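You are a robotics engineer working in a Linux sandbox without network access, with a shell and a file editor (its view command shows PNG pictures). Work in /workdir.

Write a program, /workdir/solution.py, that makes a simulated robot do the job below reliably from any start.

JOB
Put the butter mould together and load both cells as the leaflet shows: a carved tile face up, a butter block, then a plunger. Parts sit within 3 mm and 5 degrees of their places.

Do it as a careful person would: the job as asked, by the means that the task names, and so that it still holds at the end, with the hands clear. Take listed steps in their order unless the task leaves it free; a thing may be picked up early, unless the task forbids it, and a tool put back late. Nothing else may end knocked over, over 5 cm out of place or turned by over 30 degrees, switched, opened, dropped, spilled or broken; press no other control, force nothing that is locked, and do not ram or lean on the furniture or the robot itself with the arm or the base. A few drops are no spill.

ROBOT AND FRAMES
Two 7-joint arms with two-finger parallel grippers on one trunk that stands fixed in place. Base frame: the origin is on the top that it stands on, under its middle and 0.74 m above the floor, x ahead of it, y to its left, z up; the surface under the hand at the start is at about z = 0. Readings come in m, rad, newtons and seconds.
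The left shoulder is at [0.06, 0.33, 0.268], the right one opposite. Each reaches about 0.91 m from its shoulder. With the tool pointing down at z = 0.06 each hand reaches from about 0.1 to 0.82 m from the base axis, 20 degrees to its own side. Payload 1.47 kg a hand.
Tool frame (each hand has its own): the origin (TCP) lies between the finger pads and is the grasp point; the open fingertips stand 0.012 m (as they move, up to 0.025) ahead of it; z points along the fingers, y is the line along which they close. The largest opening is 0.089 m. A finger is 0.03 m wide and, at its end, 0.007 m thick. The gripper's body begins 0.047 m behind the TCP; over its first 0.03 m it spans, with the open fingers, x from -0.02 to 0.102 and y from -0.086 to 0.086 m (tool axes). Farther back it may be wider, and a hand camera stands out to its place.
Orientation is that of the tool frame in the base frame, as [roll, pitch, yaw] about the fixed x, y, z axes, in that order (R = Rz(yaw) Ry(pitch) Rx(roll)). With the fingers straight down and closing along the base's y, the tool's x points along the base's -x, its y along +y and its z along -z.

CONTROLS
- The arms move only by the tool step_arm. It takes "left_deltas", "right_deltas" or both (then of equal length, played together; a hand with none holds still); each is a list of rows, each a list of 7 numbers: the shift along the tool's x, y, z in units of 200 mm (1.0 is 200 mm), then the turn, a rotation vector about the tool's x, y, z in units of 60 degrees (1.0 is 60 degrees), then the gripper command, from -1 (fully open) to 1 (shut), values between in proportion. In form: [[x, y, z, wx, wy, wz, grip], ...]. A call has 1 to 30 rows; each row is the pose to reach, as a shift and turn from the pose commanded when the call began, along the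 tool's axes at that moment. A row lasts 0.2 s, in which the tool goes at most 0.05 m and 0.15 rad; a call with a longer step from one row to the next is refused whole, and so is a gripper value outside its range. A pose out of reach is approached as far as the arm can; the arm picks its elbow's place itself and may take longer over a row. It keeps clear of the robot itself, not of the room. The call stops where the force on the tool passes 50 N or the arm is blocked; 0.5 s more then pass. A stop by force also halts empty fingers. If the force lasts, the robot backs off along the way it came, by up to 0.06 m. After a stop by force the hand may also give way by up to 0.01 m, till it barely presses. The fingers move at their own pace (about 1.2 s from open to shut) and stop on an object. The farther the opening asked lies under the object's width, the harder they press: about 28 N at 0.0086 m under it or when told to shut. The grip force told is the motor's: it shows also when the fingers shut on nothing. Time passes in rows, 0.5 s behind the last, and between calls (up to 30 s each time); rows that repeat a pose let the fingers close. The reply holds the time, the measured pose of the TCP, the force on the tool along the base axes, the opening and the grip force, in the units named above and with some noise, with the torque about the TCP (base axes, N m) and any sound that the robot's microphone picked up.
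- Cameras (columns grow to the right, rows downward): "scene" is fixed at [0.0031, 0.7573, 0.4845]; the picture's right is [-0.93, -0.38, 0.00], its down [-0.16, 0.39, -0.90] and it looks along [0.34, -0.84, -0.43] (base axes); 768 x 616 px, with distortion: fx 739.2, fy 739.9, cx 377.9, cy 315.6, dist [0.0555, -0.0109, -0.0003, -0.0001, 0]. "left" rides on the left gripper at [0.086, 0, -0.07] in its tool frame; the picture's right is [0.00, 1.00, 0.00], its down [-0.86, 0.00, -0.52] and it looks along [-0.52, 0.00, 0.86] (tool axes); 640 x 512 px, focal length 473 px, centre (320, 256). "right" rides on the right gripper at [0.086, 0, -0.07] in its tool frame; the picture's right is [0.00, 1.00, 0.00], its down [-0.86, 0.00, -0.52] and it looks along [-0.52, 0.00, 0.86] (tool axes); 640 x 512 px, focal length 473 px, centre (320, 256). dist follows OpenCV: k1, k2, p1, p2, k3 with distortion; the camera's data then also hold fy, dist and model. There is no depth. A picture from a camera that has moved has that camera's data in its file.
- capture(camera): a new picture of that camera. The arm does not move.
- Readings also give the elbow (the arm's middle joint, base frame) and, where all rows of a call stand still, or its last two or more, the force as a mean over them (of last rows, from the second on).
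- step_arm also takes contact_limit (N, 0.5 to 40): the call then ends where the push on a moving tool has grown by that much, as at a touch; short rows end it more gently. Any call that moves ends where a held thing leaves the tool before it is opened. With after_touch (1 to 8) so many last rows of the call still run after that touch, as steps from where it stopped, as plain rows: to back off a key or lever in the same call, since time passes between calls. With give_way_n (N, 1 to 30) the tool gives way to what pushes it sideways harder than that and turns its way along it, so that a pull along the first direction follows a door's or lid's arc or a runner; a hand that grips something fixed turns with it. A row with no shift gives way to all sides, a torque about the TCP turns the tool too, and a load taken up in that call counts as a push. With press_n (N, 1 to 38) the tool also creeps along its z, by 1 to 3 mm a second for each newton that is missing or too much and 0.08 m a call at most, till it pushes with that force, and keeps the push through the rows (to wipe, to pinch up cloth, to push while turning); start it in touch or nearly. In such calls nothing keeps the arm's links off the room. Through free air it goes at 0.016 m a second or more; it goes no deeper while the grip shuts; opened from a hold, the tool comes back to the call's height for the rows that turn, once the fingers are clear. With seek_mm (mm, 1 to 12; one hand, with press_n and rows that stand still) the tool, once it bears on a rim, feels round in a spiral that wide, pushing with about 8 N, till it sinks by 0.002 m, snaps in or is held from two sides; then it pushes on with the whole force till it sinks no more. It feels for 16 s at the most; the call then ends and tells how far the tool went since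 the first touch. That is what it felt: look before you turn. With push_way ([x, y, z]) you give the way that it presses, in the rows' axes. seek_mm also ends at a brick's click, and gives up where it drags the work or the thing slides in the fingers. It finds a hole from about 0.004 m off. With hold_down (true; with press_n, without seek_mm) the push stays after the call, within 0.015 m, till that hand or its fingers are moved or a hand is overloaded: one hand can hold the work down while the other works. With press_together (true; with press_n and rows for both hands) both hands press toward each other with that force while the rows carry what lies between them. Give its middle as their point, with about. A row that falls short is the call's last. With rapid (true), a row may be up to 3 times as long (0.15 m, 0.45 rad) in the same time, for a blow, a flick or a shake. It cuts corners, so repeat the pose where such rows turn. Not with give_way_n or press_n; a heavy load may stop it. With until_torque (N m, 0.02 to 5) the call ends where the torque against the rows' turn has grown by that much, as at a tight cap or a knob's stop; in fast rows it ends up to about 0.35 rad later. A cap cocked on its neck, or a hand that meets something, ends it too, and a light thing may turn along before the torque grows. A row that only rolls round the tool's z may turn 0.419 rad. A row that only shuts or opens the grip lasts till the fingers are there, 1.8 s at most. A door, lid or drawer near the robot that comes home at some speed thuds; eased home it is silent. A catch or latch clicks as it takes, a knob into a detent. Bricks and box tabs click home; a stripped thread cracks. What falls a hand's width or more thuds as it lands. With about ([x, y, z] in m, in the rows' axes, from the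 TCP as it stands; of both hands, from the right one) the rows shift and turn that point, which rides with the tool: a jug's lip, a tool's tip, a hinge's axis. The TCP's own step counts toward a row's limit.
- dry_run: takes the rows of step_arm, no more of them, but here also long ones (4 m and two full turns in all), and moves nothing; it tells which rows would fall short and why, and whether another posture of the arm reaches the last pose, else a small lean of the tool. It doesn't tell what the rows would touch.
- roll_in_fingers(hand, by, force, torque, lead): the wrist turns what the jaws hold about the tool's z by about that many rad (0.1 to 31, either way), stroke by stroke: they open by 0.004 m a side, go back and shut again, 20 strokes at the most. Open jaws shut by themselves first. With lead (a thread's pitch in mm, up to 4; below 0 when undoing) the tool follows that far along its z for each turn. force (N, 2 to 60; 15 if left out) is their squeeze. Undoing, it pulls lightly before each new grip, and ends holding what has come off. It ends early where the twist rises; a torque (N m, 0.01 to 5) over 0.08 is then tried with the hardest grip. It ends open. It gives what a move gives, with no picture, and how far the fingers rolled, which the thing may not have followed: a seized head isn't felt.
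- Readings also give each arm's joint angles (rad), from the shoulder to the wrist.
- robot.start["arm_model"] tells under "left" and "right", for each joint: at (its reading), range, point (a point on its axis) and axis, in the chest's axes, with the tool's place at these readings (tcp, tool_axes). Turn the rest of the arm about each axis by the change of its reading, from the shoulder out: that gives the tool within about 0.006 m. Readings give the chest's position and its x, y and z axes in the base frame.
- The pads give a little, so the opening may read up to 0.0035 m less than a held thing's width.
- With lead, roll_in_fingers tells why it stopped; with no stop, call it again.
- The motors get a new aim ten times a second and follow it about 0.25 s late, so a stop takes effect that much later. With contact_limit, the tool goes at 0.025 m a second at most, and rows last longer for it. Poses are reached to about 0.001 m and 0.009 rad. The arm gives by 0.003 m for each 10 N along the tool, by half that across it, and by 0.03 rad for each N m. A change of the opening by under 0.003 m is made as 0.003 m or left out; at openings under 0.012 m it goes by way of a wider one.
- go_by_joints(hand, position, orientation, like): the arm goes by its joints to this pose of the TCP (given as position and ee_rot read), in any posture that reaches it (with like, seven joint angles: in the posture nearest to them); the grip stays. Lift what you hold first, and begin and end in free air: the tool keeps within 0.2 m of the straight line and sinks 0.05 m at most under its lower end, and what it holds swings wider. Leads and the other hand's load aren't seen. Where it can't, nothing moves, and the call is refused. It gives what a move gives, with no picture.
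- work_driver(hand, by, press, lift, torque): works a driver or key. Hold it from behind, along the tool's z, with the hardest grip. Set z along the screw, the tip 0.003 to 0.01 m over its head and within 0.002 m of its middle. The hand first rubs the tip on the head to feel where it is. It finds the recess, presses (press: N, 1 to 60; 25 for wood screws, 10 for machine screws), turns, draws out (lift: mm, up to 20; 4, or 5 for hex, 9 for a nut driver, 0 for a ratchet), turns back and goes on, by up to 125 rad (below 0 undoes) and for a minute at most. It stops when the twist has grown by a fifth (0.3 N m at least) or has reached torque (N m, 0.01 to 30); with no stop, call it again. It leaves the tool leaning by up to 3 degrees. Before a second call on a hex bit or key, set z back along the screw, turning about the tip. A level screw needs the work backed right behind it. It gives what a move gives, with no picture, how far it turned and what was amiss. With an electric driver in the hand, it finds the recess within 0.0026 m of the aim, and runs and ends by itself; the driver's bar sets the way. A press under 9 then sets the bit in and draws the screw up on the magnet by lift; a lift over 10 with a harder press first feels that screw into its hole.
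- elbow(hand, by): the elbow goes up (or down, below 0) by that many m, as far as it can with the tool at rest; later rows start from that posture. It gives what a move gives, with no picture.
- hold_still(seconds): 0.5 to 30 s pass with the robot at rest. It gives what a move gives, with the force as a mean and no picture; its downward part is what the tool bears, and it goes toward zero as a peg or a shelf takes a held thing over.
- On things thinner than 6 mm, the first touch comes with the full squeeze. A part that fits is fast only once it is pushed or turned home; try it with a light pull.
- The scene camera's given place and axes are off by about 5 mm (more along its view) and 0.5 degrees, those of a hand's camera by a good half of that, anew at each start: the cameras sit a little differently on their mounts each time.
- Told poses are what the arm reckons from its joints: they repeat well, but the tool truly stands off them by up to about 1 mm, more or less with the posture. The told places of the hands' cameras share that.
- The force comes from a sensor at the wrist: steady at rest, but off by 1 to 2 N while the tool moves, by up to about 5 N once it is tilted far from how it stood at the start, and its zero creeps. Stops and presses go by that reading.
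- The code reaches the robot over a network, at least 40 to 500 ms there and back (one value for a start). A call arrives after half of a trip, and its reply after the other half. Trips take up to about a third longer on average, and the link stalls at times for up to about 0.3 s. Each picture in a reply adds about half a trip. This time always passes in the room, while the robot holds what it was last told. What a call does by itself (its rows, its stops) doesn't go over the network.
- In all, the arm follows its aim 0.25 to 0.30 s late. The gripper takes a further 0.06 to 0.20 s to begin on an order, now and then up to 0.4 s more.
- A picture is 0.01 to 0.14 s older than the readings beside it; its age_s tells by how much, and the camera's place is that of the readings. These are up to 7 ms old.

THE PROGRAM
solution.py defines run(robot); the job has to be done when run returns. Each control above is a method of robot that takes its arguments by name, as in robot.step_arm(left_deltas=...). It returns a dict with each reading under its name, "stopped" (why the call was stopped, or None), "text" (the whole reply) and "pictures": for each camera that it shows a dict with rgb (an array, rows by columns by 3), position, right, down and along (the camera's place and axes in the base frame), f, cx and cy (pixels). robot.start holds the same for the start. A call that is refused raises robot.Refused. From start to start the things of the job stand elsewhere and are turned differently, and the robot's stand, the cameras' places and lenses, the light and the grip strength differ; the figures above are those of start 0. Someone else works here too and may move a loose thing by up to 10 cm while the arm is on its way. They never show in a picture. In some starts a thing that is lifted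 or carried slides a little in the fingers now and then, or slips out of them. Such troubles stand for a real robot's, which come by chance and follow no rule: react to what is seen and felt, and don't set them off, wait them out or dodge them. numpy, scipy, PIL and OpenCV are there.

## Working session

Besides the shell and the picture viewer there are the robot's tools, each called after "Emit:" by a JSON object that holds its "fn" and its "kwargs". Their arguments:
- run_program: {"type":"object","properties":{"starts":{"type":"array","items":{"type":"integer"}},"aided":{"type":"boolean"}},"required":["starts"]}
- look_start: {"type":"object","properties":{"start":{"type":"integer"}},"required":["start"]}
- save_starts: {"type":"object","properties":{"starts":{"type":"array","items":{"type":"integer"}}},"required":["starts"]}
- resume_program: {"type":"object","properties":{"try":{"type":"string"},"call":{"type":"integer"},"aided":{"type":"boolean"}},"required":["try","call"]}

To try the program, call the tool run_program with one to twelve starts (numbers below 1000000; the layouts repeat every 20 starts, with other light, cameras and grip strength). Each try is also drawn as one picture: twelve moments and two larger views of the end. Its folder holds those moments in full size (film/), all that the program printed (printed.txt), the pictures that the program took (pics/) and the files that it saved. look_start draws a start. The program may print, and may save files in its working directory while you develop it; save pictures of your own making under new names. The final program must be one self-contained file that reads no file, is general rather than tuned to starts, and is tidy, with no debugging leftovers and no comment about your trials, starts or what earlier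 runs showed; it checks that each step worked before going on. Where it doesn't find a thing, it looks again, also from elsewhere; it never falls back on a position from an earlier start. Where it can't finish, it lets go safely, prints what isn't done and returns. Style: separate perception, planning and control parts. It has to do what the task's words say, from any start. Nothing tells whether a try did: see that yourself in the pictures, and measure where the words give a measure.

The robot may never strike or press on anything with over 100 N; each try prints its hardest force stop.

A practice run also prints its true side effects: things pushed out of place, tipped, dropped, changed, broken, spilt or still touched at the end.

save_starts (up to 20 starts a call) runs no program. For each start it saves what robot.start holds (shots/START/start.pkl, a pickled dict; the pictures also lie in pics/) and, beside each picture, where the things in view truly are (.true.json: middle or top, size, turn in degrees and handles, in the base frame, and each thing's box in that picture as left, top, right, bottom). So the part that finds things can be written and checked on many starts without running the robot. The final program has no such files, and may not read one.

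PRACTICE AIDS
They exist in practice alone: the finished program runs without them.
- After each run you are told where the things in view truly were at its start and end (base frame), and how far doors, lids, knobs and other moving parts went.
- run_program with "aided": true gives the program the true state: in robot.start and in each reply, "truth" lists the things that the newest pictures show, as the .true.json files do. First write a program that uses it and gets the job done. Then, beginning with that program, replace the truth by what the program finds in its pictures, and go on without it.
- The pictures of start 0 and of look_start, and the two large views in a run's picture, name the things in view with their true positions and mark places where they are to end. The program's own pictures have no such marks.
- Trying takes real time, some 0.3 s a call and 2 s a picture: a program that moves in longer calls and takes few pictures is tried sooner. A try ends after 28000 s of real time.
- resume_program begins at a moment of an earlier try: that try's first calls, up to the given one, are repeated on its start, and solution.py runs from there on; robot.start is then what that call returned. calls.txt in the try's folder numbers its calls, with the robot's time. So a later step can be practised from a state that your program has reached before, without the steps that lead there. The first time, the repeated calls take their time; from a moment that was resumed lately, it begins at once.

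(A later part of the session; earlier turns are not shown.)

```bash
cd /workdir && wc -l src/* && cat src/10_geometry.py src/20_kit.py
```

```text
  115 src/10_geometry.py
  133 src/20_kit.py
  564 src/30_perception.py
  222 src/40_planning.py
  181 src/50_control.py
  478 src/60_job.py
 1693 total
"""Assembles the butter mould in the leaflet's order and loads both of its cells.

Sections: geometry, the kit, perception, planning, control, the job.
Lengths are in mm, angles in rad, poses are 4 x 4 matrices in the base frame.
"""
import functools
import itertools

import cv2
import numpy as np
from scipy import ndimage
from scipy.spatial.transform import Rotation

rad = np.radians
UP = np.array([0.0, 0.0, 1.0])


# ------------------------------------------------------------------ geometry

def make_pose(position=(0, 0, 0), rotation=None):
    pose = np.eye(4)
    pose[:3, 3] = position
    if rotation is not None:
        pose[:3, :3] = rotation
    return pose


def shift(x=0.0, y=0.0, z=0.0):
    return make_pose((x, y, z))


def turn(x=0.0, y=0.0, z=0.0):
    return make_pose(rotation=Rotation.from_rotvec([x, y, z]).as_matrix())


def from_twist(twist):
    return shift(*twist[:3]) @ turn(*twist[3:])


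def to_twist(pose):
    return np.r_[pose[:3, 3], Rotation.from_matrix(pose[:3, :3]).as_rotvec()]


def inverse(pose):
    return np.linalg.inv(pose)


def apply(pose, points):
    return points @ pose[:3, :3].T + pose[:3, 3]


def wrap(angle, period=2 * np.pi):
    return (angle + period / 2) % period - period / 2


def yaw_of(pose):
    return np.arctan2(pose[1, 0], pose[0, 0])


def tilt_of(pose):
    return np.arccos(np.clip(pose[2, 2], -1, 1))


def box(x, y, z):
    """Low and high corner of a box; a single number stands for a span about zero."""
    spans = [sorted(s) if np.ndim(s) else (-s, s) for s in (x, y, z)]
    return np.array(spans, float).T


def rays_hit(origin, points, boxes, margin):
    """Tells for each point whether a box, grown by the margin, lies between it and the origin."""
    way = (origin - points)[:, None, :]
    way = np.where(np.abs(way) < 1e-9, 1e-9, way)
    a = (boxes[:, 0] - margin - points[:, None, :]) / way
    b = (boxes[:, 1] + margin - points[:, None, :]) / way
    enter, leave = np.minimum(a, b).max(2), np.maximum(a, b).min(2)
    return ((enter < leave) & (leave > 0) & (enter < 1)).any(1)


def outer_edges(boxes):
    """The convex edges of a union of boxes: both end points and the normals of both faces."""
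    cuts = [np.unique(boxes[:, :, k]) for k in range(3)]
    middles = np.stack(np.meshgrid(*[(c[1:] + c[:-1]) / 2 for c in cuts], indexing="ij"), -1)
    inside = (middles[..., None, :] > boxes[:, 0]) & (middles[..., None, :] < boxes[:, 1])
    filled = np.pad(inside.all(-1).any(-1), 1).astype(int)
    edges = []
    for k in range(3):
        i, j = [a for a in range(3) if a != k]
        cells = filled.transpose(i, j, k)
        around = {(-1, -1): cells[:-1, :-1], (1, -1): cells[1:, :-1],
                  (-1, 1): cells[:-1, 1:], (1, 1): cells[1:, 1:]}
        alone = sum(around.values()) == 1
        for (di, dj), solid in around.items():
            convex = solid * alone
            for a, b in zip(*np.nonzero(convex.any(2))):
                for run_ends in np.flatnonzero(np.diff(convex[a, b])).reshape(-1, 2):
                    ends = np.zeros((2, 3))
                    ends[:, i], ends[:, j], ends[:, k] = cuts[i][a], cuts[j][b], cuts[k][run_ends]
                    edges.append((*ends, -np.eye(3)[[i, j]] * [[di], [dj]]))
    return edges


def box_distance(points, boxes):
    """Signed distance from each point to the nearest of the boxes."""
    outside = np.maximum(boxes[:, 0] - points[:, None], points[:, None] - boxes[:, 1])
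    return (np.linalg.norm(np.maximum(outside, 0), axis=2) + np.minimum(outside.max(2), 0)).min(1)


def fill_boxes(boxes, spacing):
    """A grid of points through each of the boxes, corners included."""
    grids = []
    for low, high in boxes:
        lines = [np.linspace(a, b, int(np.ceil((b - a) / spacing)) + 1) for a, b in zip(low, high)]
        grids.append(np.stack(np.meshgrid(*lines), -1).reshape(-1, 3))
    return np.vstack(grids)


# ------------------------------------------------------------------- the kit

class Shape:
    """A part as boxes about the middle of its underside, with short pieces of its edges."""

    def __init__(self, name, boxes, symmetry, colour, rounding=0.5, knob=(), spacing=4.0):
        self.name, self.symmetry, self.colour = name, symmetry, np.array(colour)
        self.rounding, self.reversible = rounding, len(boxes) + len(knob) == 1
        self.boxes = np.array(list(boxes) + list(knob))
        self.low, self.high = self.boxes[:, 0].min(0), self.boxes[:, 1].max(0)
        self.centre = (self.low + self.high) / 2
        self.body = fill_boxes(self.boxes, 8.0)
        pieces = []
        for edge, (a, b, faces) in enumerate(outer_edges(np.array(boxes))):
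            length = np.linalg.norm(b - a)
            way, usable = (b - a) / length, length - 2 * (0.3 + rounding)
            count = max(1, round(usable / spacing))
            pieces += [((a + b) / 2 + way * usable * ((k + 0.5) / count - 0.5), way * usable / count / 2, faces, edge)
                       for k in range(count)]
        self.points, self.spans, self.faces, self.edge_of = map(np.array, zip(*pieces))
        self.inner = fill_boxes(np.array(boxes) + [[2.0], [-2.0]], 6.0)
        self.radius = np.linalg.norm(self.high - self.low) / 2

    def outline(self, eye, index):
        """Where rounded edge pieces show from the eye, and which of them lie between two faces in sight."""
        points, faces = self.points[index], self.faces[index]
        first, second = np.einsum("nfk,nk->fn", faces, eye - points)
        crease = (first > 0) & (second > 0)
        angle = np.where(crease, np.pi / 4, np.arctan2(np.abs(first), np.abs(second)))
        inward = np.c_[1 - np.cos(angle), 1 - np.sin(angle)]
        return points - self.rounding * np.einsum("nf,nfk->nk", inward, faces), crease

    def turned_over(self, pose):
        return pose @ shift(z=self.high[2]) @ turn(x=np.pi)

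    def rests(self):
        """The ways in which the part may lie or lean, each with its middle over the origin and its foot at 0."""
        rolls = np.arange(0, 2 * np.pi if self.symmetry > np.pi else np.pi + 0.1, rad(15))
        turns = [turn(x=roll) for roll in rolls]
        if self.symmetry > np.pi / 2:
            turns += [turn(y=rad(pitch)) @ turn(x=rad(roll)) for roll in (90, -90) for pitch in (-30, -15, 15, 30)]
        if self.symmetry == np.pi:
            turns += [turn(y=rad(pitch)) @ turn(x=np.pi / 2) for pitch in (-75, -60, -45, 45, 60, 75, 90)]
        poses = [rotation @ shift(*-self.centre) for rotation in turns]
        return [shift(z=-apply(pose, self.body)[:, 2].min()) @ pose for pose in poses]


def mirrored(boxes, axis):
    boxes = np.array(boxes)
    other = boxes.copy()
    other[:, :, axis] = -boxes[:, ::-1, axis]
    return [*boxes, *other]


BASE = Shape("base", [box(125, 70, (0, 20)), box(106, 27.5, (0, 26)), box(5.8, 27.5, (0, 30)),
                      *mirrored([box(125, (42.5, 70), (0, 30))], 1),
                      *mirrored([box((106, 125), 70, (0, 30)), box((60.2, 106), 27.5, (0, 30))], 0)],
             np.pi, (0.2, 0.3), rounding=0.0, spacing=5.0)
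WALL = Shape("long wall", [box(105, (-7, 3), (0, 68)), box(78.2, (-7, 3), (0, 76)),
                           *mirrored([box((5.7, 60.3), 7, (0, 76)), box((71.7, 78.2), 7, (0, 76)),
                                      box((71.7, 105), 7, (0, 68)), box((96, 105), 7, (0, 76))], 0)],
             2 * np.pi, (0.2, 0.3), rounding=0.8)
BOARD = Shape("cross board", [box(31, 5, (0, 74))], np.pi, (0.41, 0.29), rounding=1.0)
YOKE = Shape("yoke", [box(53.5, 8, (20, 36)), *mirrored([box((43.2, 53.5), 8, (0, 36))], 0)],
             np.pi, (0.18, 0.04), rounding=1.0)
TILE = Shape("carved tile", [box(26, 26, (0, 16))], np.pi / 2, (0.38, 0.15), rounding=1.0)
BUTTER = Shape("butter block", [box(25, 25, (0, 40))], np.pi / 2, (0.13, 0.59), rounding=3.0)
PLUNGER = Shape("plunger", [box(26, 26, (0, 12))], np.pi / 2, (0.22, 0.28), rounding=1.0,
                knob=[box(9, 9, (12, 35)), box(14, 14, (35, 52))])
TRAY_FLOOR, TRAY_RAILS = 4.0, 13.0

# The leaflet's steps in order: each kind of part with its places in the frame of the base.
LEAFLET = {TILE: [shift(x, 0, 26) for x in (-33, 33)],
           WALL: [shift(0, -35, 20), shift(0, 35, 20) @ turn(z=np.pi)],
           BOARD: [shift(x, 0, 30) @ turn(z=np.pi / 2) for x in (0, -66, 66)],
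           YOKE: [shift(x, 0, 68) @ turn(z=np.pi / 2) for x in (-87.1, 87.1)],
           BUTTER: [shift(x, 0, 42) for x in (-33, 33)],
           PLUNGER: [shift(x, 0, 82) for x in (-33, 33)]}


def lookalikes(shape, pose):
    """The poses that only fine detail tells apart: a wall has its grooves on one side, its notches on top."""
    if shape is not WALL:
        return [pose]
    return [way @ turn(z=angle) for way in (pose, shape.turned_over(pose)) for angle in (0, np.pi)]


def misplacement(shape, pose, place):
    """Distance of a part's middle from its place, and its least turn against it."""
    errors = [inverse(place @ turn(z=angle)) @ pose for angle in np.arange(0, 2 * np.pi - 0.1, shape.symmetry)]
    return (np.linalg.norm(apply(pose, shape.centre) - apply(place, shape.centre)),
            min(np.linalg.norm(to_twist(error)[3:]) for error in errors))


def is_placed(shape, pose, place, tolerance=3.0):
    distance, angle = misplacement(shape, pose, place)
    return distance < tolerance and angle < rad(5)


class Thing:
    """One part of the kit: where it was last seen, how surely, and once seated its place in the base's frame."""

    def __init__(self, shape, pose, place=None, score=0.8):
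        self.shape, self.pose, self.place, self.score = shape, pose, place, score

    @property
    def centre(self):
        return apply(self.pose, self.shape.centre)

    @property
    def body(self):
        return apply(self.pose, self.shape.body)

    @property
    def upright(self):
        return tilt_of(self.pose) < rad(3)


FULL_OPENING = 88.7


def fingertip_reach(opening):
    """How far the fingertips stand ahead of the TCP; they swing on 55 mm links."""
    return np.sqrt(55.0 ** 2 - (opening / 2 - 8.9) ** 2) - 30.0


def finger_boxes(opening):
    tip, inner = fingertip_reach(opening), opening / 2
    return np.array(mirrored([box(15.5, (inner, inner + 7), (tip - 17, tip)),
                              box(15.5, (inner, inner + 12), (tip - 40, tip - 17)),
                              box(18, (inner, inner + 20), (tip - 55, tip - 40))], 1))
```

```bash
cd /workdir && cat src/30_perception.py
```

```text
# ---------------------------------------------------------------- perception

def camera_pose(data):
    axes = np.array([data["right"], data["down"], data["along"]], float).T
    return make_pose(1000 * np.array(data["position"]), Rotation.from_matrix(axes).as_matrix())


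def chroma(rgb):
    """Hue-like and saturation-like coordinates that do not change with brightness."""
    logs = np.log(rgb + 8.0)
    return np.stack([logs[..., 0] - logs[..., 1], logs[..., 1] - logs[..., 2]], -1)


class Camera:
    """A hand's camera: its place on the tool as told and as calibrated, and its colour cast."""

    def __init__(self, data, tool):
        self.told_mount = inverse(tool) @ camera_pose(data)
        self.mount = self.told_mount
        self.cast = np.zeros(2)

    def colour_match(self, shape, rgb):
        """How like a shape's colour these are, from 0 to 1; glare makes a colour paler, shade deeper."""
        colours = chroma(rgb) - self.cast
        depth = np.clip(colours @ shape.colour / (shape.colour @ shape.colour), 0.7, 1.2)
        return np.exp(-((colours - depth[..., None] * shape.colour) ** 2).sum(-1) / (2 * 0.1 ** 2))


class Picture:
    """One picture of a hand's camera, with the pose and opening of the hand that took it."""

    def __init__(self, data, camera, opening):
        self.camera, self.opening = camera, opening
        self.tool = camera_pose(data) @ inverse(camera.told_mount)
        self.focal = data["f"]
        self.centre = np.array([data["cx"], data["cy"]]) - 0.5
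        self.image = cv2.GaussianBlur(np.asarray(data["rgb"], np.float32), (0, 0), 0.7)
        self.size = np.array(self.image.shape[1::-1])

    @property
    def pose(self):
        return self.tool @ self.camera.mount

    def project(self, points):
        seen = apply(inverse(self.pose), points)
        return seen[..., :2] / np.maximum(seen[..., 2:], 1.0) * self.focal + self.centre

    def on_plane(self, pixels, height):
        rays = np.c_[(pixels - self.centre) / self.focal, np.ones(len(pixels))] @ self.pose[:3, :3].T
        eye = self.pose[:3, 3]
        return eye + rays * ((height - eye[2]) / np.minimum(rays[:, 2], -0.3))[:, None]

    def sample(self, pixels, image=None, interpolation=cv2.INTER_LINEAR):
        grid = np.ascontiguousarray(pixels, np.float32).reshape(len(pixels), -1, 2)
        values = cv2.remap(self.image if image is None else image, grid, None, interpolation,
                           borderMode=cv2.BORDER_REPLICATE)
        return values.reshape(*pixels.shape[:-1], -1)

    def shows(self, points, others=()):
        """Which points lie in the frame and are hidden neither by the fingers nor by the other things."""
        pixels = self.project(points)
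        clear = ((pixels > 6) & (pixels < self.size - 7)).all(1)
        screens = [(self.tool, finger_boxes(self.opening), 1.0)]
        screens += [(other.pose, other.shape.boxes, 0.5) for other in others]
        for pose, boxes, margin in screens:
            if clear.any():
                local = inverse(pose)
                clear[clear] = ~rays_hit(apply(local, self.pose[:3, 3]), apply(local, points[clear]), boxes, margin)
        return clear

    def visible_edges(self, shape, pose, others):
        """The edge pieces in sight, without those that stand on something, where shade blurs them."""
        points = apply(pose, shape.points)
        clear = self.shows(points, others)
        eye = apply(inverse(pose), self.pose[:3, 3])
        clear &= ~rays_hit(eye, shape.points, shape.boxes, -0.05)
        clear &= points[:, 2] > TRAY_FLOOR + 3
        return np.flatnonzero(clear)

    def find_edges(self, points, spans, reach, softness):
        """For each edge piece, the likeliest step in colour across it: offset, normal and contrast.

        Softness, at least 1, is the width in pixels over which a piece's step is spread.
        """
        pixels = self.project(points)
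        along = self.project(points + spans) - pixels
        normals = along[:, ::-1] * [-1, 1] / (np.linalg.norm(along, axis=1, keepdims=True) + 1e-9)
        offsets = softness[:, None] * np.arange(-reach - 1, reach + 1.01, 0.5)
        across = offsets[:, :, None] + (softness[:, None, None] - 1) * np.array([0, 2, -3, 1, -2, 3, -1]) / 2.5
        grid = (pixels[:, None, None] + normals[:, None, None] * across[..., None]
                + along[:, None, None] * np.linspace(-0.85, 0.85, 7)[:, None])
        profiles = self.sample(grid, interpolation=cv2.INTER_CUBIC).mean(2)
        steps = np.linalg.norm(profiles[:, 2:] - profiles[:, :-2], axis=2)
        before, here, after, offsets = steps[:, :-2], steps[:, 1:-1], steps[:, 2:], offsets[:, 2:-2]
        nearness = np.exp(-(offsets / (reach + softness[:, None] - 1)) ** 2)
        merit = (here > before) * (here >= after) * np.minimum(here, 20) * nearness * (nearness > 0.1)
        best = np.arange(len(points)), merit.argmax(1)
        before, here, after = before[best], here[best], after[best]
        finer = np.clip(0.25 * (before - after) / np.minimum(before - 2 * here + after, -1e-6), -0.25, 0.25)
        return offsets[best] + softness * finer, normals, here * (merit[best] > 0)

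    def colour_of(self, shape, pose, others=()):
        """The median colour where the picture shows the thing, or None."""
        points = apply(pose, shape.inner)
        points = points[points[:, 2] > points[:, 2].max() - 1.5]
        points = points[self.shows(points, others)]
        return np.median(self.sample(self.project(points)), 0) if len(points) > 3 else None


class Fit:
    """A fitted pose with the share of its edges in sight that the pictures bear out.

    In support each piece of edge counts alike; in outline_support short edges count for more.
    """

    def __init__(self, pose, support=0.0, outline_support=0.0, count=0):
        self.pose, self.support, self.outline_support, self.count = pose, support, outline_support, count


def fit_pose(pictures, shape, pose, others, frame, spread, reaches=(5, 3, 2, 2), prior=None, calibrate=False):
    """Fits a shape's edges to the pictures.

    The pose may leave the prior by about spread, a twist in the axes of frame.
    With calibrate, the mount of the pictures' camera is fitted along with it.
    """
    prior = pose if prior is None else prior
    camera, local = pictures[0].camera, inverse(frame)
    mount_spread = np.r_[[3.0] * 3, [rad(0.35)] * 3] if calibrate else np.full(6, 1e-9)
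    stiffness = 1 / np.r_[spread, mount_spread] ** 2
    for reach in reaches:
        rows, offsets, contrasts, shares, blurs = [], [], [], [], []
        for picture in pictures:
            index = picture.visible_edges(shape, pose, others)
            if len(index) == 0:
                continue
            points, crease = shape.outline(apply(inverse(pose), picture.pose[:3, 3]), index)
            points = apply(pose, points)
            seen = apply(inverse(picture.pose), points)
            scale = picture.focal / seen[:, 2]
            softness = np.clip(0.55 * shape.rounding * scale * crease, 1, 6)
            offset, normal, contrast = picture.find_edges(points, shape.spans[index] @ pose[:3, :3].T, reach, softness)
            pull = scale[:, None] * np.c_[normal, -(normal * seen[:, :2]).sum(1) / seen[:, 2]]
            turned = pull @ (local @ picture.pose)[:3, :3].T
            rows.append(np.c_[turned, np.cross(apply(local, points), turned), -pull, -np.cross(seen, pull)])
            shares.append(np.bincount(shape.edge_of[index])[shape.edge_of[index]])
            blurs.append(np.hypot(0.2, scale * (0.06 + shape.rounding * (0.07 + 0.2 * crease))))
            offsets.append(offset)
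            contrasts.append(contrast)
        if sum(map(len, offsets)) < 6:
            return Fit(pose)
        rows, offsets, contrasts, shares, blurs = map(np.concatenate, (rows, offsets, contrasts, shares, blurs))
        weights = np.clip((contrasts - 2) / 10, 0, 1) / (0.16 + shares * blurs ** 2)
        tolerances = 0.5 + 2 * blurs
        away = np.r_[to_twist(local @ pose @ inverse(prior) @ frame), np.zeros(6)]
        if calibrate:
            away[6:] = to_twist(inverse(camera.told_mount) @ camera.mount)
        step = np.zeros(12)
        for width in (reach, reach / 2, reach / 4, reach / 4):
            misses = (offsets - rows @ step) / np.maximum(width, 0.6 * tolerances)
            trust = weights / (1 + misses ** 2) ** 2
            step = np.linalg.solve(rows.T @ (rows * trust[:, None]) + np.diag(stiffness),
                                   rows.T @ (trust * offsets) - stiffness * away)
        pose = frame @ from_twist(step[:6]) @ local @ pose
        if calibrate:
            camera.mount = camera.mount @ from_twist(step[6:])
    agrees = (np.abs(offsets - rows @ step) < tolerances) * np.clip((contrasts - 2) / 5, 0, 1)
    return Fit(pose, float(agrees.mean()), float(np.average(agrees, weights=shares ** -0.7)), len(offsets))


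def fit_resting(pictures, shape, pose, others, play=8.0, **options):
    """Fits a thing that stands on something level: it may have slid and turned, but hardly tilted."""
    spread = [play, play, 2.0, rad(0.05), rad(0.05), rad(play)]
    return fit_pose(pictures, shape, pose, others, shift(*apply(pose, shape.centre)), spread, **options)


def edge_field(image, faint):
    """Edge directions as doubled angles, so that light-to-dark and dark-to-light agree."""
    gx, gy = (cv2.Sobel(image, cv2.CV_32F, dx, 1 - dx, scale=0.125) for dx in (1, 0))
    xx, xy, yy = (gx * gx).sum(2), (gx * gy).sum(2), (gy * gy).sum(2)
    return np.dstack([xx - yy, 2 * xy]) / (xx + yy + faint ** 2)[..., None]


def sweep_plane(picture, shape, floor, most, cell=1.5):
    """Poses at which the outline and colour of an upright shape's top face show in the picture."""
    points, spans = shape.points + [0, 0, floor], shape.spans
    height = points[np.abs(spans[:, 2]) < 1e-6, 2].max()
    top = (points[:, 2] > height - 1) & (np.abs(spans[:, 2]) < 1e-6)
    points, lengthwise = points[top, :2], np.abs(spans[top, 0]) > 1e-6
    every = max(1, len(points) // 45)
    points, lengthwise = points[::every], lengthwise[::every]
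    face = shape.inner + [0, 0, floor]
    face = face[np.abs(face[:, 2] - height + 2) < 1.5, :2]
    face = face[np.linspace(0, len(face) - 1, 15).astype(int)]

    corners = picture.on_plane(np.array([[0, 0], [1, 0], [0, 1], [1, 1]]) * picture.size, height)[:, :2]
    low = np.maximum(corners.min(0), picture.pose[:2, 3] - 380)
    high = np.minimum(corners.max(0), picture.pose[:2, 3] + 380)
    xs, ys = np.meshgrid(np.arange(low[0], high[0], cell), np.arange(low[1], high[1], cell))
    pixels = picture.project(np.dstack([xs, ys, np.full_like(xs, height)]))
    framed = ((pixels > 2) & (pixels < picture.size - 3)).all(2)
    plan = picture.sample(pixels)
    margin = int(shape.radius / cell) + 2
    field = cv2.GaussianBlur(edge_field(plan, 3.0), (0, 0), 0.8) * framed[..., None]
    field = np.pad(field, [(margin, margin), (margin, margin), (0, 0)])
    colour = np.pad(picture.camera.colour_match(shape, plan) * framed, margin).astype(np.float32)

    def gather(image, offsets, signs):
        total = np.zeros(xs.shape, np.float32)
        for (i, j), sign in zip(np.rint(offsets / cell).astype(int) + margin, signs):
            (np.add if sign else np.subtract)(total, image[j:j + xs.shape[0], i:i + xs.shape[1]], out=total)
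        return total / len(offsets)

    best, best_yaw = np.zeros(xs.shape), np.zeros(xs.shape)
    for yaw in np.arange(0, min(shape.symmetry, np.pi), min(4.0 / shape.radius, rad(5))):
        spin = turn(z=yaw)[:2, :2].T
        across = field @ np.float32([np.cos(2 * yaw), np.sin(2 * yaw)])
        score = gather(across, points @ spin, ~lengthwise) * gather(colour, face @ spin, np.ones(len(face)))
        best_yaw[score > best] = yaw
        best = np.maximum(best, score)
    peaks = np.argwhere((best == ndimage.maximum_filter(best, 9)) & (best > 0.15))
    peaks = sorted(map(tuple, peaks), key=lambda p: -best[p])[:most]
    flips = (0, np.pi) if shape.symmetry > np.pi else (0,)
    return [shift(xs[p], ys[p], floor) @ turn(z=best_yaw[p] + flip) for p in peaks for flip in flips]


def sweep_space(pictures, shape, floor, most, cell=2.5, layer=5.0):
    """Poses at which a shape shows in pictures from above, however it lies or leans on a floor of that height."""
    eyes = np.array([picture.pose[:2, 3] for picture in pictures])
    xs, ys = np.meshgrid(*[np.arange(low - 180, high + 180, cell) for low, high in zip(eyes.min(0), eyes.max(0))])
    margin = int(shape.radius / cell) + 2
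    images = [cv2.GaussianBlur(picture.image, (0, 0), 1.2) for picture in pictures]

    @functools.cache
    def slice_at(level):
        edges, colour, views = 0, 0, 0.3
        for picture, image in zip(pictures, images):
            pixels = picture.project(np.dstack([xs, ys, np.full_like(xs, floor + level * layer)]))
            framed = ((pixels > 2) & (pixels < picture.size - 3)).all(2)
            plan = picture.sample(pixels, image)
            edges = edges + framed * (edge_field(plan, 5.0) @ [1, 1j])
            colour = colour + framed * picture.camera.colour_match(shape, plan)
            views = views + framed
        return np.pad(edges / views, margin).astype(np.complex64), np.pad(colour / views, margin).astype(np.float32)

    def gather(kind, points):
        places = np.rint(points / [cell, cell, layer]).astype(int) + [margin, margin, 0]
        return sum(slice_at(level)[kind][j:j + xs.shape[0], i:i + xs.shape[1]] for i, j, level in places)

    best, best_pose, poses = np.zeros(xs.shape), np.zeros(xs.shape, int), []
    for rest in shape.rests():
        eye = apply(inverse(rest), np.array([0, 0, 400.0]))
        spans = shape.spans @ rest[:3, :3].T
        level = np.abs(spans[:, 2]) < 0.8 * np.linalg.norm(spans, axis=1)
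        index = np.flatnonzero(level & ~rays_hit(eye, shape.points, shape.boxes, -0.05)
                               & (apply(rest, shape.points)[:, 2] > 3))
        index = index[np.linspace(0, len(index) - 1, 40).astype(int)]
        ways = np.abs(shape.spans[index]).argmax(1)
        face = shape.body[~rays_hit(eye, shape.body, shape.boxes, -0.05)]
        face = 0.85 * face[np.linspace(0, len(face) - 1, 12).astype(int)] + 0.15 * shape.centre
        for yaw in np.arange(0, 2 * np.pi, min(5.0 / shape.radius, rad(8))):
            pose = turn(z=yaw) @ rest
            points = apply(pose, shape.points[index])
            edges = sum(gather(0, points[ways == k]) * complex(-np.exp(-2j * np.arctan2(pose[1, k], pose[0, k])))
                        for k in set(ways)).real / len(index)
            score = edges * np.sqrt(gather(1, apply(pose, face)) / len(face))
            best_pose[score > best] = len(poses)
            best = np.maximum(best, score)
            poses.append(pose)
    peaks = np.argwhere((best == ndimage.maximum_filter(best, 3)) & (best > 0.12))
    peaks = sorted(map(tuple, peaks), key=lambda p: -best[p])[:most]
< truncated lines 273-303 >
...own) for other, each in zip(pictures, fits)]
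            found.append(Thing(shape, fit.pose, score=np.average(scores, weights=[each.count for each in fits])))
    return found


def likeliest(things, wanted):
    """The best borne out of the things, at most as many of each shape as wanted, no two in one spot."""
    chosen = []
    for thing in sorted(things, key=lambda thing: -thing.score):
        room_for_more = sum(other.shape is thing.shape for other in chosen) < wanted[thing.shape]
        if thing.score > 0.68 and room_for_more and all(overlap(thing, other) < 0.03 for other in chosen):
            chosen.append(thing)
    return chosen


def detect(pictures, wanted, known):
    found = []
    for camera in {picture.camera for picture in pictures}:
        own = [picture for picture in pictures if picture.camera is camera]
        for shape, count in wanted.items():
            found += candidates(own, shape, known, count) if count > 0 else []
    return likeliest(found, wanted)


def fit_lying(pictures, shape, pose, others, play=8.0, **options):
    """Fits a thing that may lie any way."""
    spread = [play] * 3 + [rad(play)] * 3
    return fit_pose(pictures, shape, pose, others, shift(*apply(pose, shape.centre)), spread, **options)


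def detect_fallen(pictures, shape, known, floor, guesses):
    """Things of a shape that two or more of the pictures show lying any way, apart from the known things."""
    found, tried = [], 0
    for pose in [*guesses, *sweep_space(pictures, shape, floor, 200)]:
        taken = known + [thing for thing in found if thing.score > 0.85]
        if tried > 30 or any(overlap(Thing(shape, pose), other) > 0.2 for other in taken):
            continue
        showing = [picture for picture in pictures if picture.shows(apply(pose, shape.points), known).mean() > 0.2]
        for start in lookalikes(shape, pose) if len(showing) > 1 else ():
            tried += 1
            fit = fit_lying(showing, shape, start, known, reaches=(8, 6, 4, 3, 2, 2))
            thing = Thing(shape, shape.turned_over(fit.pose) if shape.reversible and fit.pose[2, 2] < 0 else fit.pose,
                          score=np.median([likeness(picture, shape, fit, known) for picture in showing]))
            if thing.score > 0.6: print('   fallen?', floor, tried, thing.centre.round(), round(np.degrees(tilt_of(thing.pose))), round(fit.support, 2), round(thing.score, 2), fit.count)  #DBG
            if fit.count > 0.2 * len(shape.points) and all(overlap(thing, other) < 0.08 for other in known):
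                found.append(thing)
    return found


def calibrate(pictures):
    """Finds a camera's true mount and colour cast from pictures of the base; gives the base's pose, or None."""
    camera = pictures[0].camera
    camera.mount = camera.told_mount
    rows, places = [], []
    for picture in pictures:
        for thing in detect([picture], {BASE: 1}, []):
            rows.append(np.c_[np.eye(3)[:, :2], -picture.pose[:3, :3]])
            places.append(thing.pose[:3, 3])
            yaw = yaw_of(thing.pose)
    if len(rows) < 3:
        return None
    solution = np.linalg.lstsq(np.vstack(rows), np.concatenate(places), rcond=None)[0]
    camera.mount = camera.mount @ shift(*solution[2:])
    pose = shift(*solution[:2]) @ turn(z=yaw)
    spread = [5, 5, 0.3, rad(0.03), rad(0.03), rad(3)]
    fit = fit_pose(pictures, BASE, pose, [], pose, spread, (6, 4, 3, 2, 2, 2), calibrate=True)
    print('calibrated', tw(inverse(camera.told_mount) @ camera.mount), round(fit.support, 2), fit.pose[:3, 3].round(1))  #DBG
    if fit.support < 0.85:
        camera.mount = camera.told_mount
        return None
    colours = [picture.colour_of(BASE, fit.pose) for picture in pictures]
    camera.cast = np.median([chroma(colour) for colour in colours if colour is not None], 0) - BASE.colour
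    return fit.pose


def edge_scores(picture, shape, poses, blur):
    """A quick measure, for many poses close to the first, of how well a shape's edges lie on the picture's."""
    field = cv2.GaussianBlur(edge_field(picture.image, 3.0), (0, 0), blur)
    eye = apply(inverse(poses[0]), picture.pose[:3, 3])
    index = np.flatnonzero(~rays_hit(eye, shape.points, shape.boxes, -0.05))
    points, _ = shape.outline(eye, index)
    shared = np.bincount(shape.edge_of[index])[shape.edge_of[index]]
    scores = []
    for pose in poses:
        pixels = picture.project(apply(pose, points))
        along = (picture.project(apply(pose, points + shape.spans[index])) - pixels) @ [1, 1j]
        values = picture.sample(pixels, field) @ [1, 1j]
        weights = picture.shows(apply(pose, points)) / np.sqrt(shared)
        scores.append(-(values * np.exp(-2j * np.angle(along))).real @ weights / (weights.sum() + 3))
    return np.array(scores)


def fit_held(picture, shape, in_hand, others, knocked):
    """Where a held part is in the tool's frame. It may have slid down and, if knocked, turned between the pads."""
    pose = picture.tool @ in_hand
    across = picture.tool[:3, 1]
    axes = np.c_[np.cross(across, -pose[:3, 2]), across, -pose[:3, 2]]
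    pads = make_pose(apply(picture.tool, np.array([0, 0, fingertip_reach(picture.opening) - 8])),
                     Rotation.from_matrix(axes).as_matrix())
    roll, yaw = (rad(1), rad(4)) if shape is PLUNGER else (rad(0.15), rad(0.5))
    tight, wide = [0.6, 0.7, 3, roll, rad(0.3), yaw], [4, 0.7, 4, roll, rad(4), yaw]

    def likely_slides(sideways, pitches, count):
        poses = [pads @ shift(x, 0, z) @ turn(y=rad(pitch)) @ inverse(pads) @ pose
                 for x, z, pitch in itertools.product(sideways, range(-6, 23, 2), pitches)]
        return [poses[k] for k in np.argsort(-edge_scores(picture, shape, [pose, *poses], 3.0)[1:])[:count]]

    starts = [(start, tight) for start in [pose, *likely_slides([0], [0], 3)]]
    if knocked:
        starts += [(start, wide) for start in likely_slides(range(-10, 11, 2), range(-18, 19, 3), 6)]
    fits = [fit_pose([picture], shape, start, others, pads, spread, (9, 6, 4, 3, 3)) for start, spread in starts]

    def merit(fit):
        slide = np.abs(to_twist(inverse(pads) @ fit.pose @ inverse(pose) @ pads))
        return fit.outline_support - min(0.25, 0.04 * slide[0] + 2.5 * slide[4]) - min(0.05, 0.02 * slide[2])

    best = max(fits, key=merit)
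    for name, f in (('tight', max(fits[:4], key=merit)), ('wide ', max(fits[4:] or [None], key=lambda f: f and merit(f)))):  #DBG
        if f: print('   held', name, tw(inverse(pads) @ f.pose @ inverse(pose) @ pads), round(f.support, 2), round(f.outline_support, 2), f.count, '*' * (f is best))  #DBG
    best.pose = inverse(picture.tool) @ best.pose
    return best


def shows_carving(picture, pose):
    """Tells whether the upper face of a tile shows a fine pattern."""
    across = np.arange(-19, 19.1, 0.5)
    points = np.stack(np.meshgrid(across, across, [TILE.high[2]]), -1)[:, :, 0]
    shade = np.log(picture.sample(picture.project(apply(pose, points))).sum(2) + 24)
    pattern = np.abs(cv2.GaussianBlur(shade, (0, 0), 1.5) - cv2.GaussianBlur(shade, (0, 0), 5))
    print('   carving', np.median(pattern).round(3), pattern.mean().round(3))  #DBG
    return np.median(pattern) > 0.016


def locate_butter(picture, seat):
    """The butter's pose in its cell, from right above, or None. Its outline is where yellow turns to brown."""
    outward = np.arange(16, 29.6, 0.2)
    rows, borders = [], []
    for angle, middle in itertools.product(np.arange(4) * np.pi / 2, (-12, 0, 12)):
        strip = np.stack(np.meshgrid(outward, middle + np.arange(-5, 6), [37.5]), -1)[:, :, 0]
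        points = apply(seat @ turn(z=angle), strip)
        hue = chroma(picture.sample(picture.project(points)).mean(0))[:, 0]
        brown = hue > hue[:10].mean() + 0.055
        if brown.any() and picture.shows(points[:, -1]).all():
            rows.append([np.cos(angle), np.sin(angle), -middle, 1])
            borders.append(outward[brown.argmax()])
    if len(rows) < 9:
        return None
    x, y, yaw, half = solution = np.linalg.lstsq(rows, borders, rcond=None)[0]
    scatter = np.std(np.array(rows) @ solution - borders)
    print('   butter', solution.round(2), scatter.round(2), len(rows))  #DBG
    return seat @ shift(x, y) @ turn(z=yaw) if abs(half - 24.5) < 2 and scatter < 1 else None


class Scene:
    """What is known of the kit: the base, the parts seated in it and the loose ones."""

    def __init__(self):
        self.base, self.seated, self.loose = None, [], []

    def things(self, *without):
        return [t for t in [self.base, *self.seated, *self.loose] if t is not None and t not in without]

    def unseated(self):
        return {shape: len(self.free_places(shape)) for shape in LEAFLET}

    def free_places(self, shape):
        return [place for place in LEAFLET[shape] if not any(thing.place is place for thing in self.seated)]

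    def mould(self):
        """The base or, once the walls hide much of it, base and frame as one shape; and the other seated parts."""
        frame = [thing for thing in self.seated if thing.shape in (WALL, BOARD, YOKE)]
        if len(frame) < 2:
            return BASE, self.seated
        boxes = [BASE.boxes] + [np.sort(apply(thing.place, thing.shape.boxes), axis=1).round(2) for thing in frame]
        return (Shape("mould", np.vstack(boxes), np.pi, BASE.colour, rounding=0.7, spacing=5.0),
                [thing for thing in self.seated if thing not in frame])

    def same_way_round(self, pose):
        """Of the base's two like ends, each keeps its name."""
        turned = self.base and abs(wrap(yaw_of(pose) - yaw_of(self.base.pose))) > np.pi / 2
        return pose @ turn(z=np.pi) if turned else pose

    def move_base(self, pose):
        """Moves the base with all that is in it."""
        change = self.same_way_round(pose) @ inverse(self.base.pose)
        for thing in [self.base, *self.seated]:
            thing.pose = change @ thing.pose

    def track_base(self, picture, extra=()):
        """Corrects the mould's pose by a picture; tells whether the picture shows it about there."""
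        shape, contents = self.mould()
        level = shift(*self.base.pose[:2, 3]) @ turn(z=yaw_of(self.base.pose))
        spread = [3, 3, 0.5, rad(0.03), rad(0.03), rad(2)]
        fit = fit_pose([picture], shape, level, [*contents, *extra], level, spread, (8, 5, 3, 2, 2))
        print('   base', tw(inverse(self.base.pose) @ fit.pose), round(fit.support, 2), fit.count)  #DBG
        if fit.support > 0.5:
            self.move_base(fit.pose)
        return fit.support > 0.5

    def track_walls(self, picture, extra=()):
        """Corrects where the seated walls stand within the play of their slots."""
        for wall in [t for t in self.seated if t.shape is WALL]:
            prior, spread = self.base.pose @ wall.place, [0.9, 0.4, 0.15, rad(0.4), rad(0.03), rad(0.2)]
            fit = fit_pose([picture], WALL, wall.pose, [*self.things(wall), *extra], prior, spread, (5, 3, 2, 2), prior)
            print('   wall', tw(inverse(prior) @ fit.pose), round(fit.support, 2), fit.count)  #DBG
            if fit.support > 0.5:
                wall.pose = fit.pose

    def find_base(self, pictures, extra=()):
        """Looks for the mould all over the pictures, by its base and by its walls."""
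        shape, contents = self.mould()
        fits = []
        for picture in pictures:
            poses = sweep_plane(picture, BASE, 0.0, 6)
            if shape is not BASE:
                place = next(thing.place for thing in self.seated if thing.shape is WALL)
                poses += [pose @ inverse(place) for pose in sweep_plane(picture, WALL, place[2, 3], 4)]
            for pose in [*map(self.same_way_round, poses), *([self.base.pose] if self.base else [])]:
                hiding = [Thing(t.shape, pose @ inverse(self.base.pose) @ t.pose) for t in contents] + list(extra)
                fit = fit_resting([picture], shape, pose, hiding, reaches=(7, 5, 3, 2))
                if fit.count > 0.15 * len(BASE.points):
                    fits.append((likeness(picture, BASE, fit, hiding) if shape is BASE else fit.support, fit.pose))
        score, pose = max(fits, key=lambda entry: entry[0], default=(0, None))
        print('find base', np.sort([f[0] for f in fits])[::-1].round(2))  #DBG
        if score > 0.62:
            self.base = self.base or Thing(BASE, pose)
            self.move_base(pose)
        return score > 0.62

    def find_loose(self, pictures):
        """Renews the list of loose parts where the pictures reach."""
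        wanted = self.unseated()
        found = detect(pictures, wanted, [self.base, *self.seated])
        unseen = [thing for thing in self.loose
                  if not any(picture.shows(apply(thing.pose, thing.shape.inner)).mean() > 0.8 for picture in pictures)
                  and all(overlap(thing, other) < 0.03 for other in found)]
        self.loose = likeliest(found + unseen, wanted)
        print('loose', [(t.shape.name[-4:], t.pose[:3, 3].round().astype(int).tolist(), round(float(t.score), 2)) for t in self.loose])  #DBG

    def find_fallen(self, pictures, shape):
        """Adds the parts of a shape that have fallen over, onto the mould or into a place of theirs."""
        free = self.free_places(shape)
        known = [thing for thing in self.things() if thing.shape is not shape or thing in self.seated]
        for floor in (3, 14, 30, 42, 98, 82):
            found = detect_fallen(pictures, shape, known, floor, [self.base.pose @ place for place in free])
            fallen = [thing for thing in found if not thing.upright or thing.pose[2, 3] > 8]
            self.loose = likeliest(self.loose + fallen, self.unseated())
            if sum(thing.shape is shape for thing in self.loose) == len(free):
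                break
        for place, thing in itertools.product(free, [thing for thing in self.loose if thing.shape is shape]):
            if is_placed(shape, thing.pose, self.base.pose @ place, 5.0 if shape is BUTTER else 3.0):
                self.loose.remove(thing)
                self.seated.append(Thing(shape, self.base.pose @ place, place))
        print('fallen', [(t.shape.name[-4:], t.centre.round().astype(int).tolist(), round(np.degrees(tilt_of(t.pose))), round(float(t.score), 2)) for t in self.loose if t.shape is shape])  #DBG

    def fit_seated(self, picture, thing):
        """Fits a part at its place in the mould; gives None where the picture does not show it well."""
        spread = [2, 2, 2, rad(2), rad(2), rad(3)]
        fit = fit_pose([picture], thing.shape, thing.pose, self.things(thing), thing.pose, spread, (10, 7, 5, 3, 2))
        distance, angle = misplacement(thing.shape, fit.pose, self.base.pose @ thing.place)  #DBG
        print('   check', tw(inverse(thing.pose) @ fit.pose), round(fit.support, 2), fit.count, round(distance, 1), round(np.degrees(angle), 1))  #DBG
        return fit.pose if fit.support > 0.65 and fit.count > 12 else None
```

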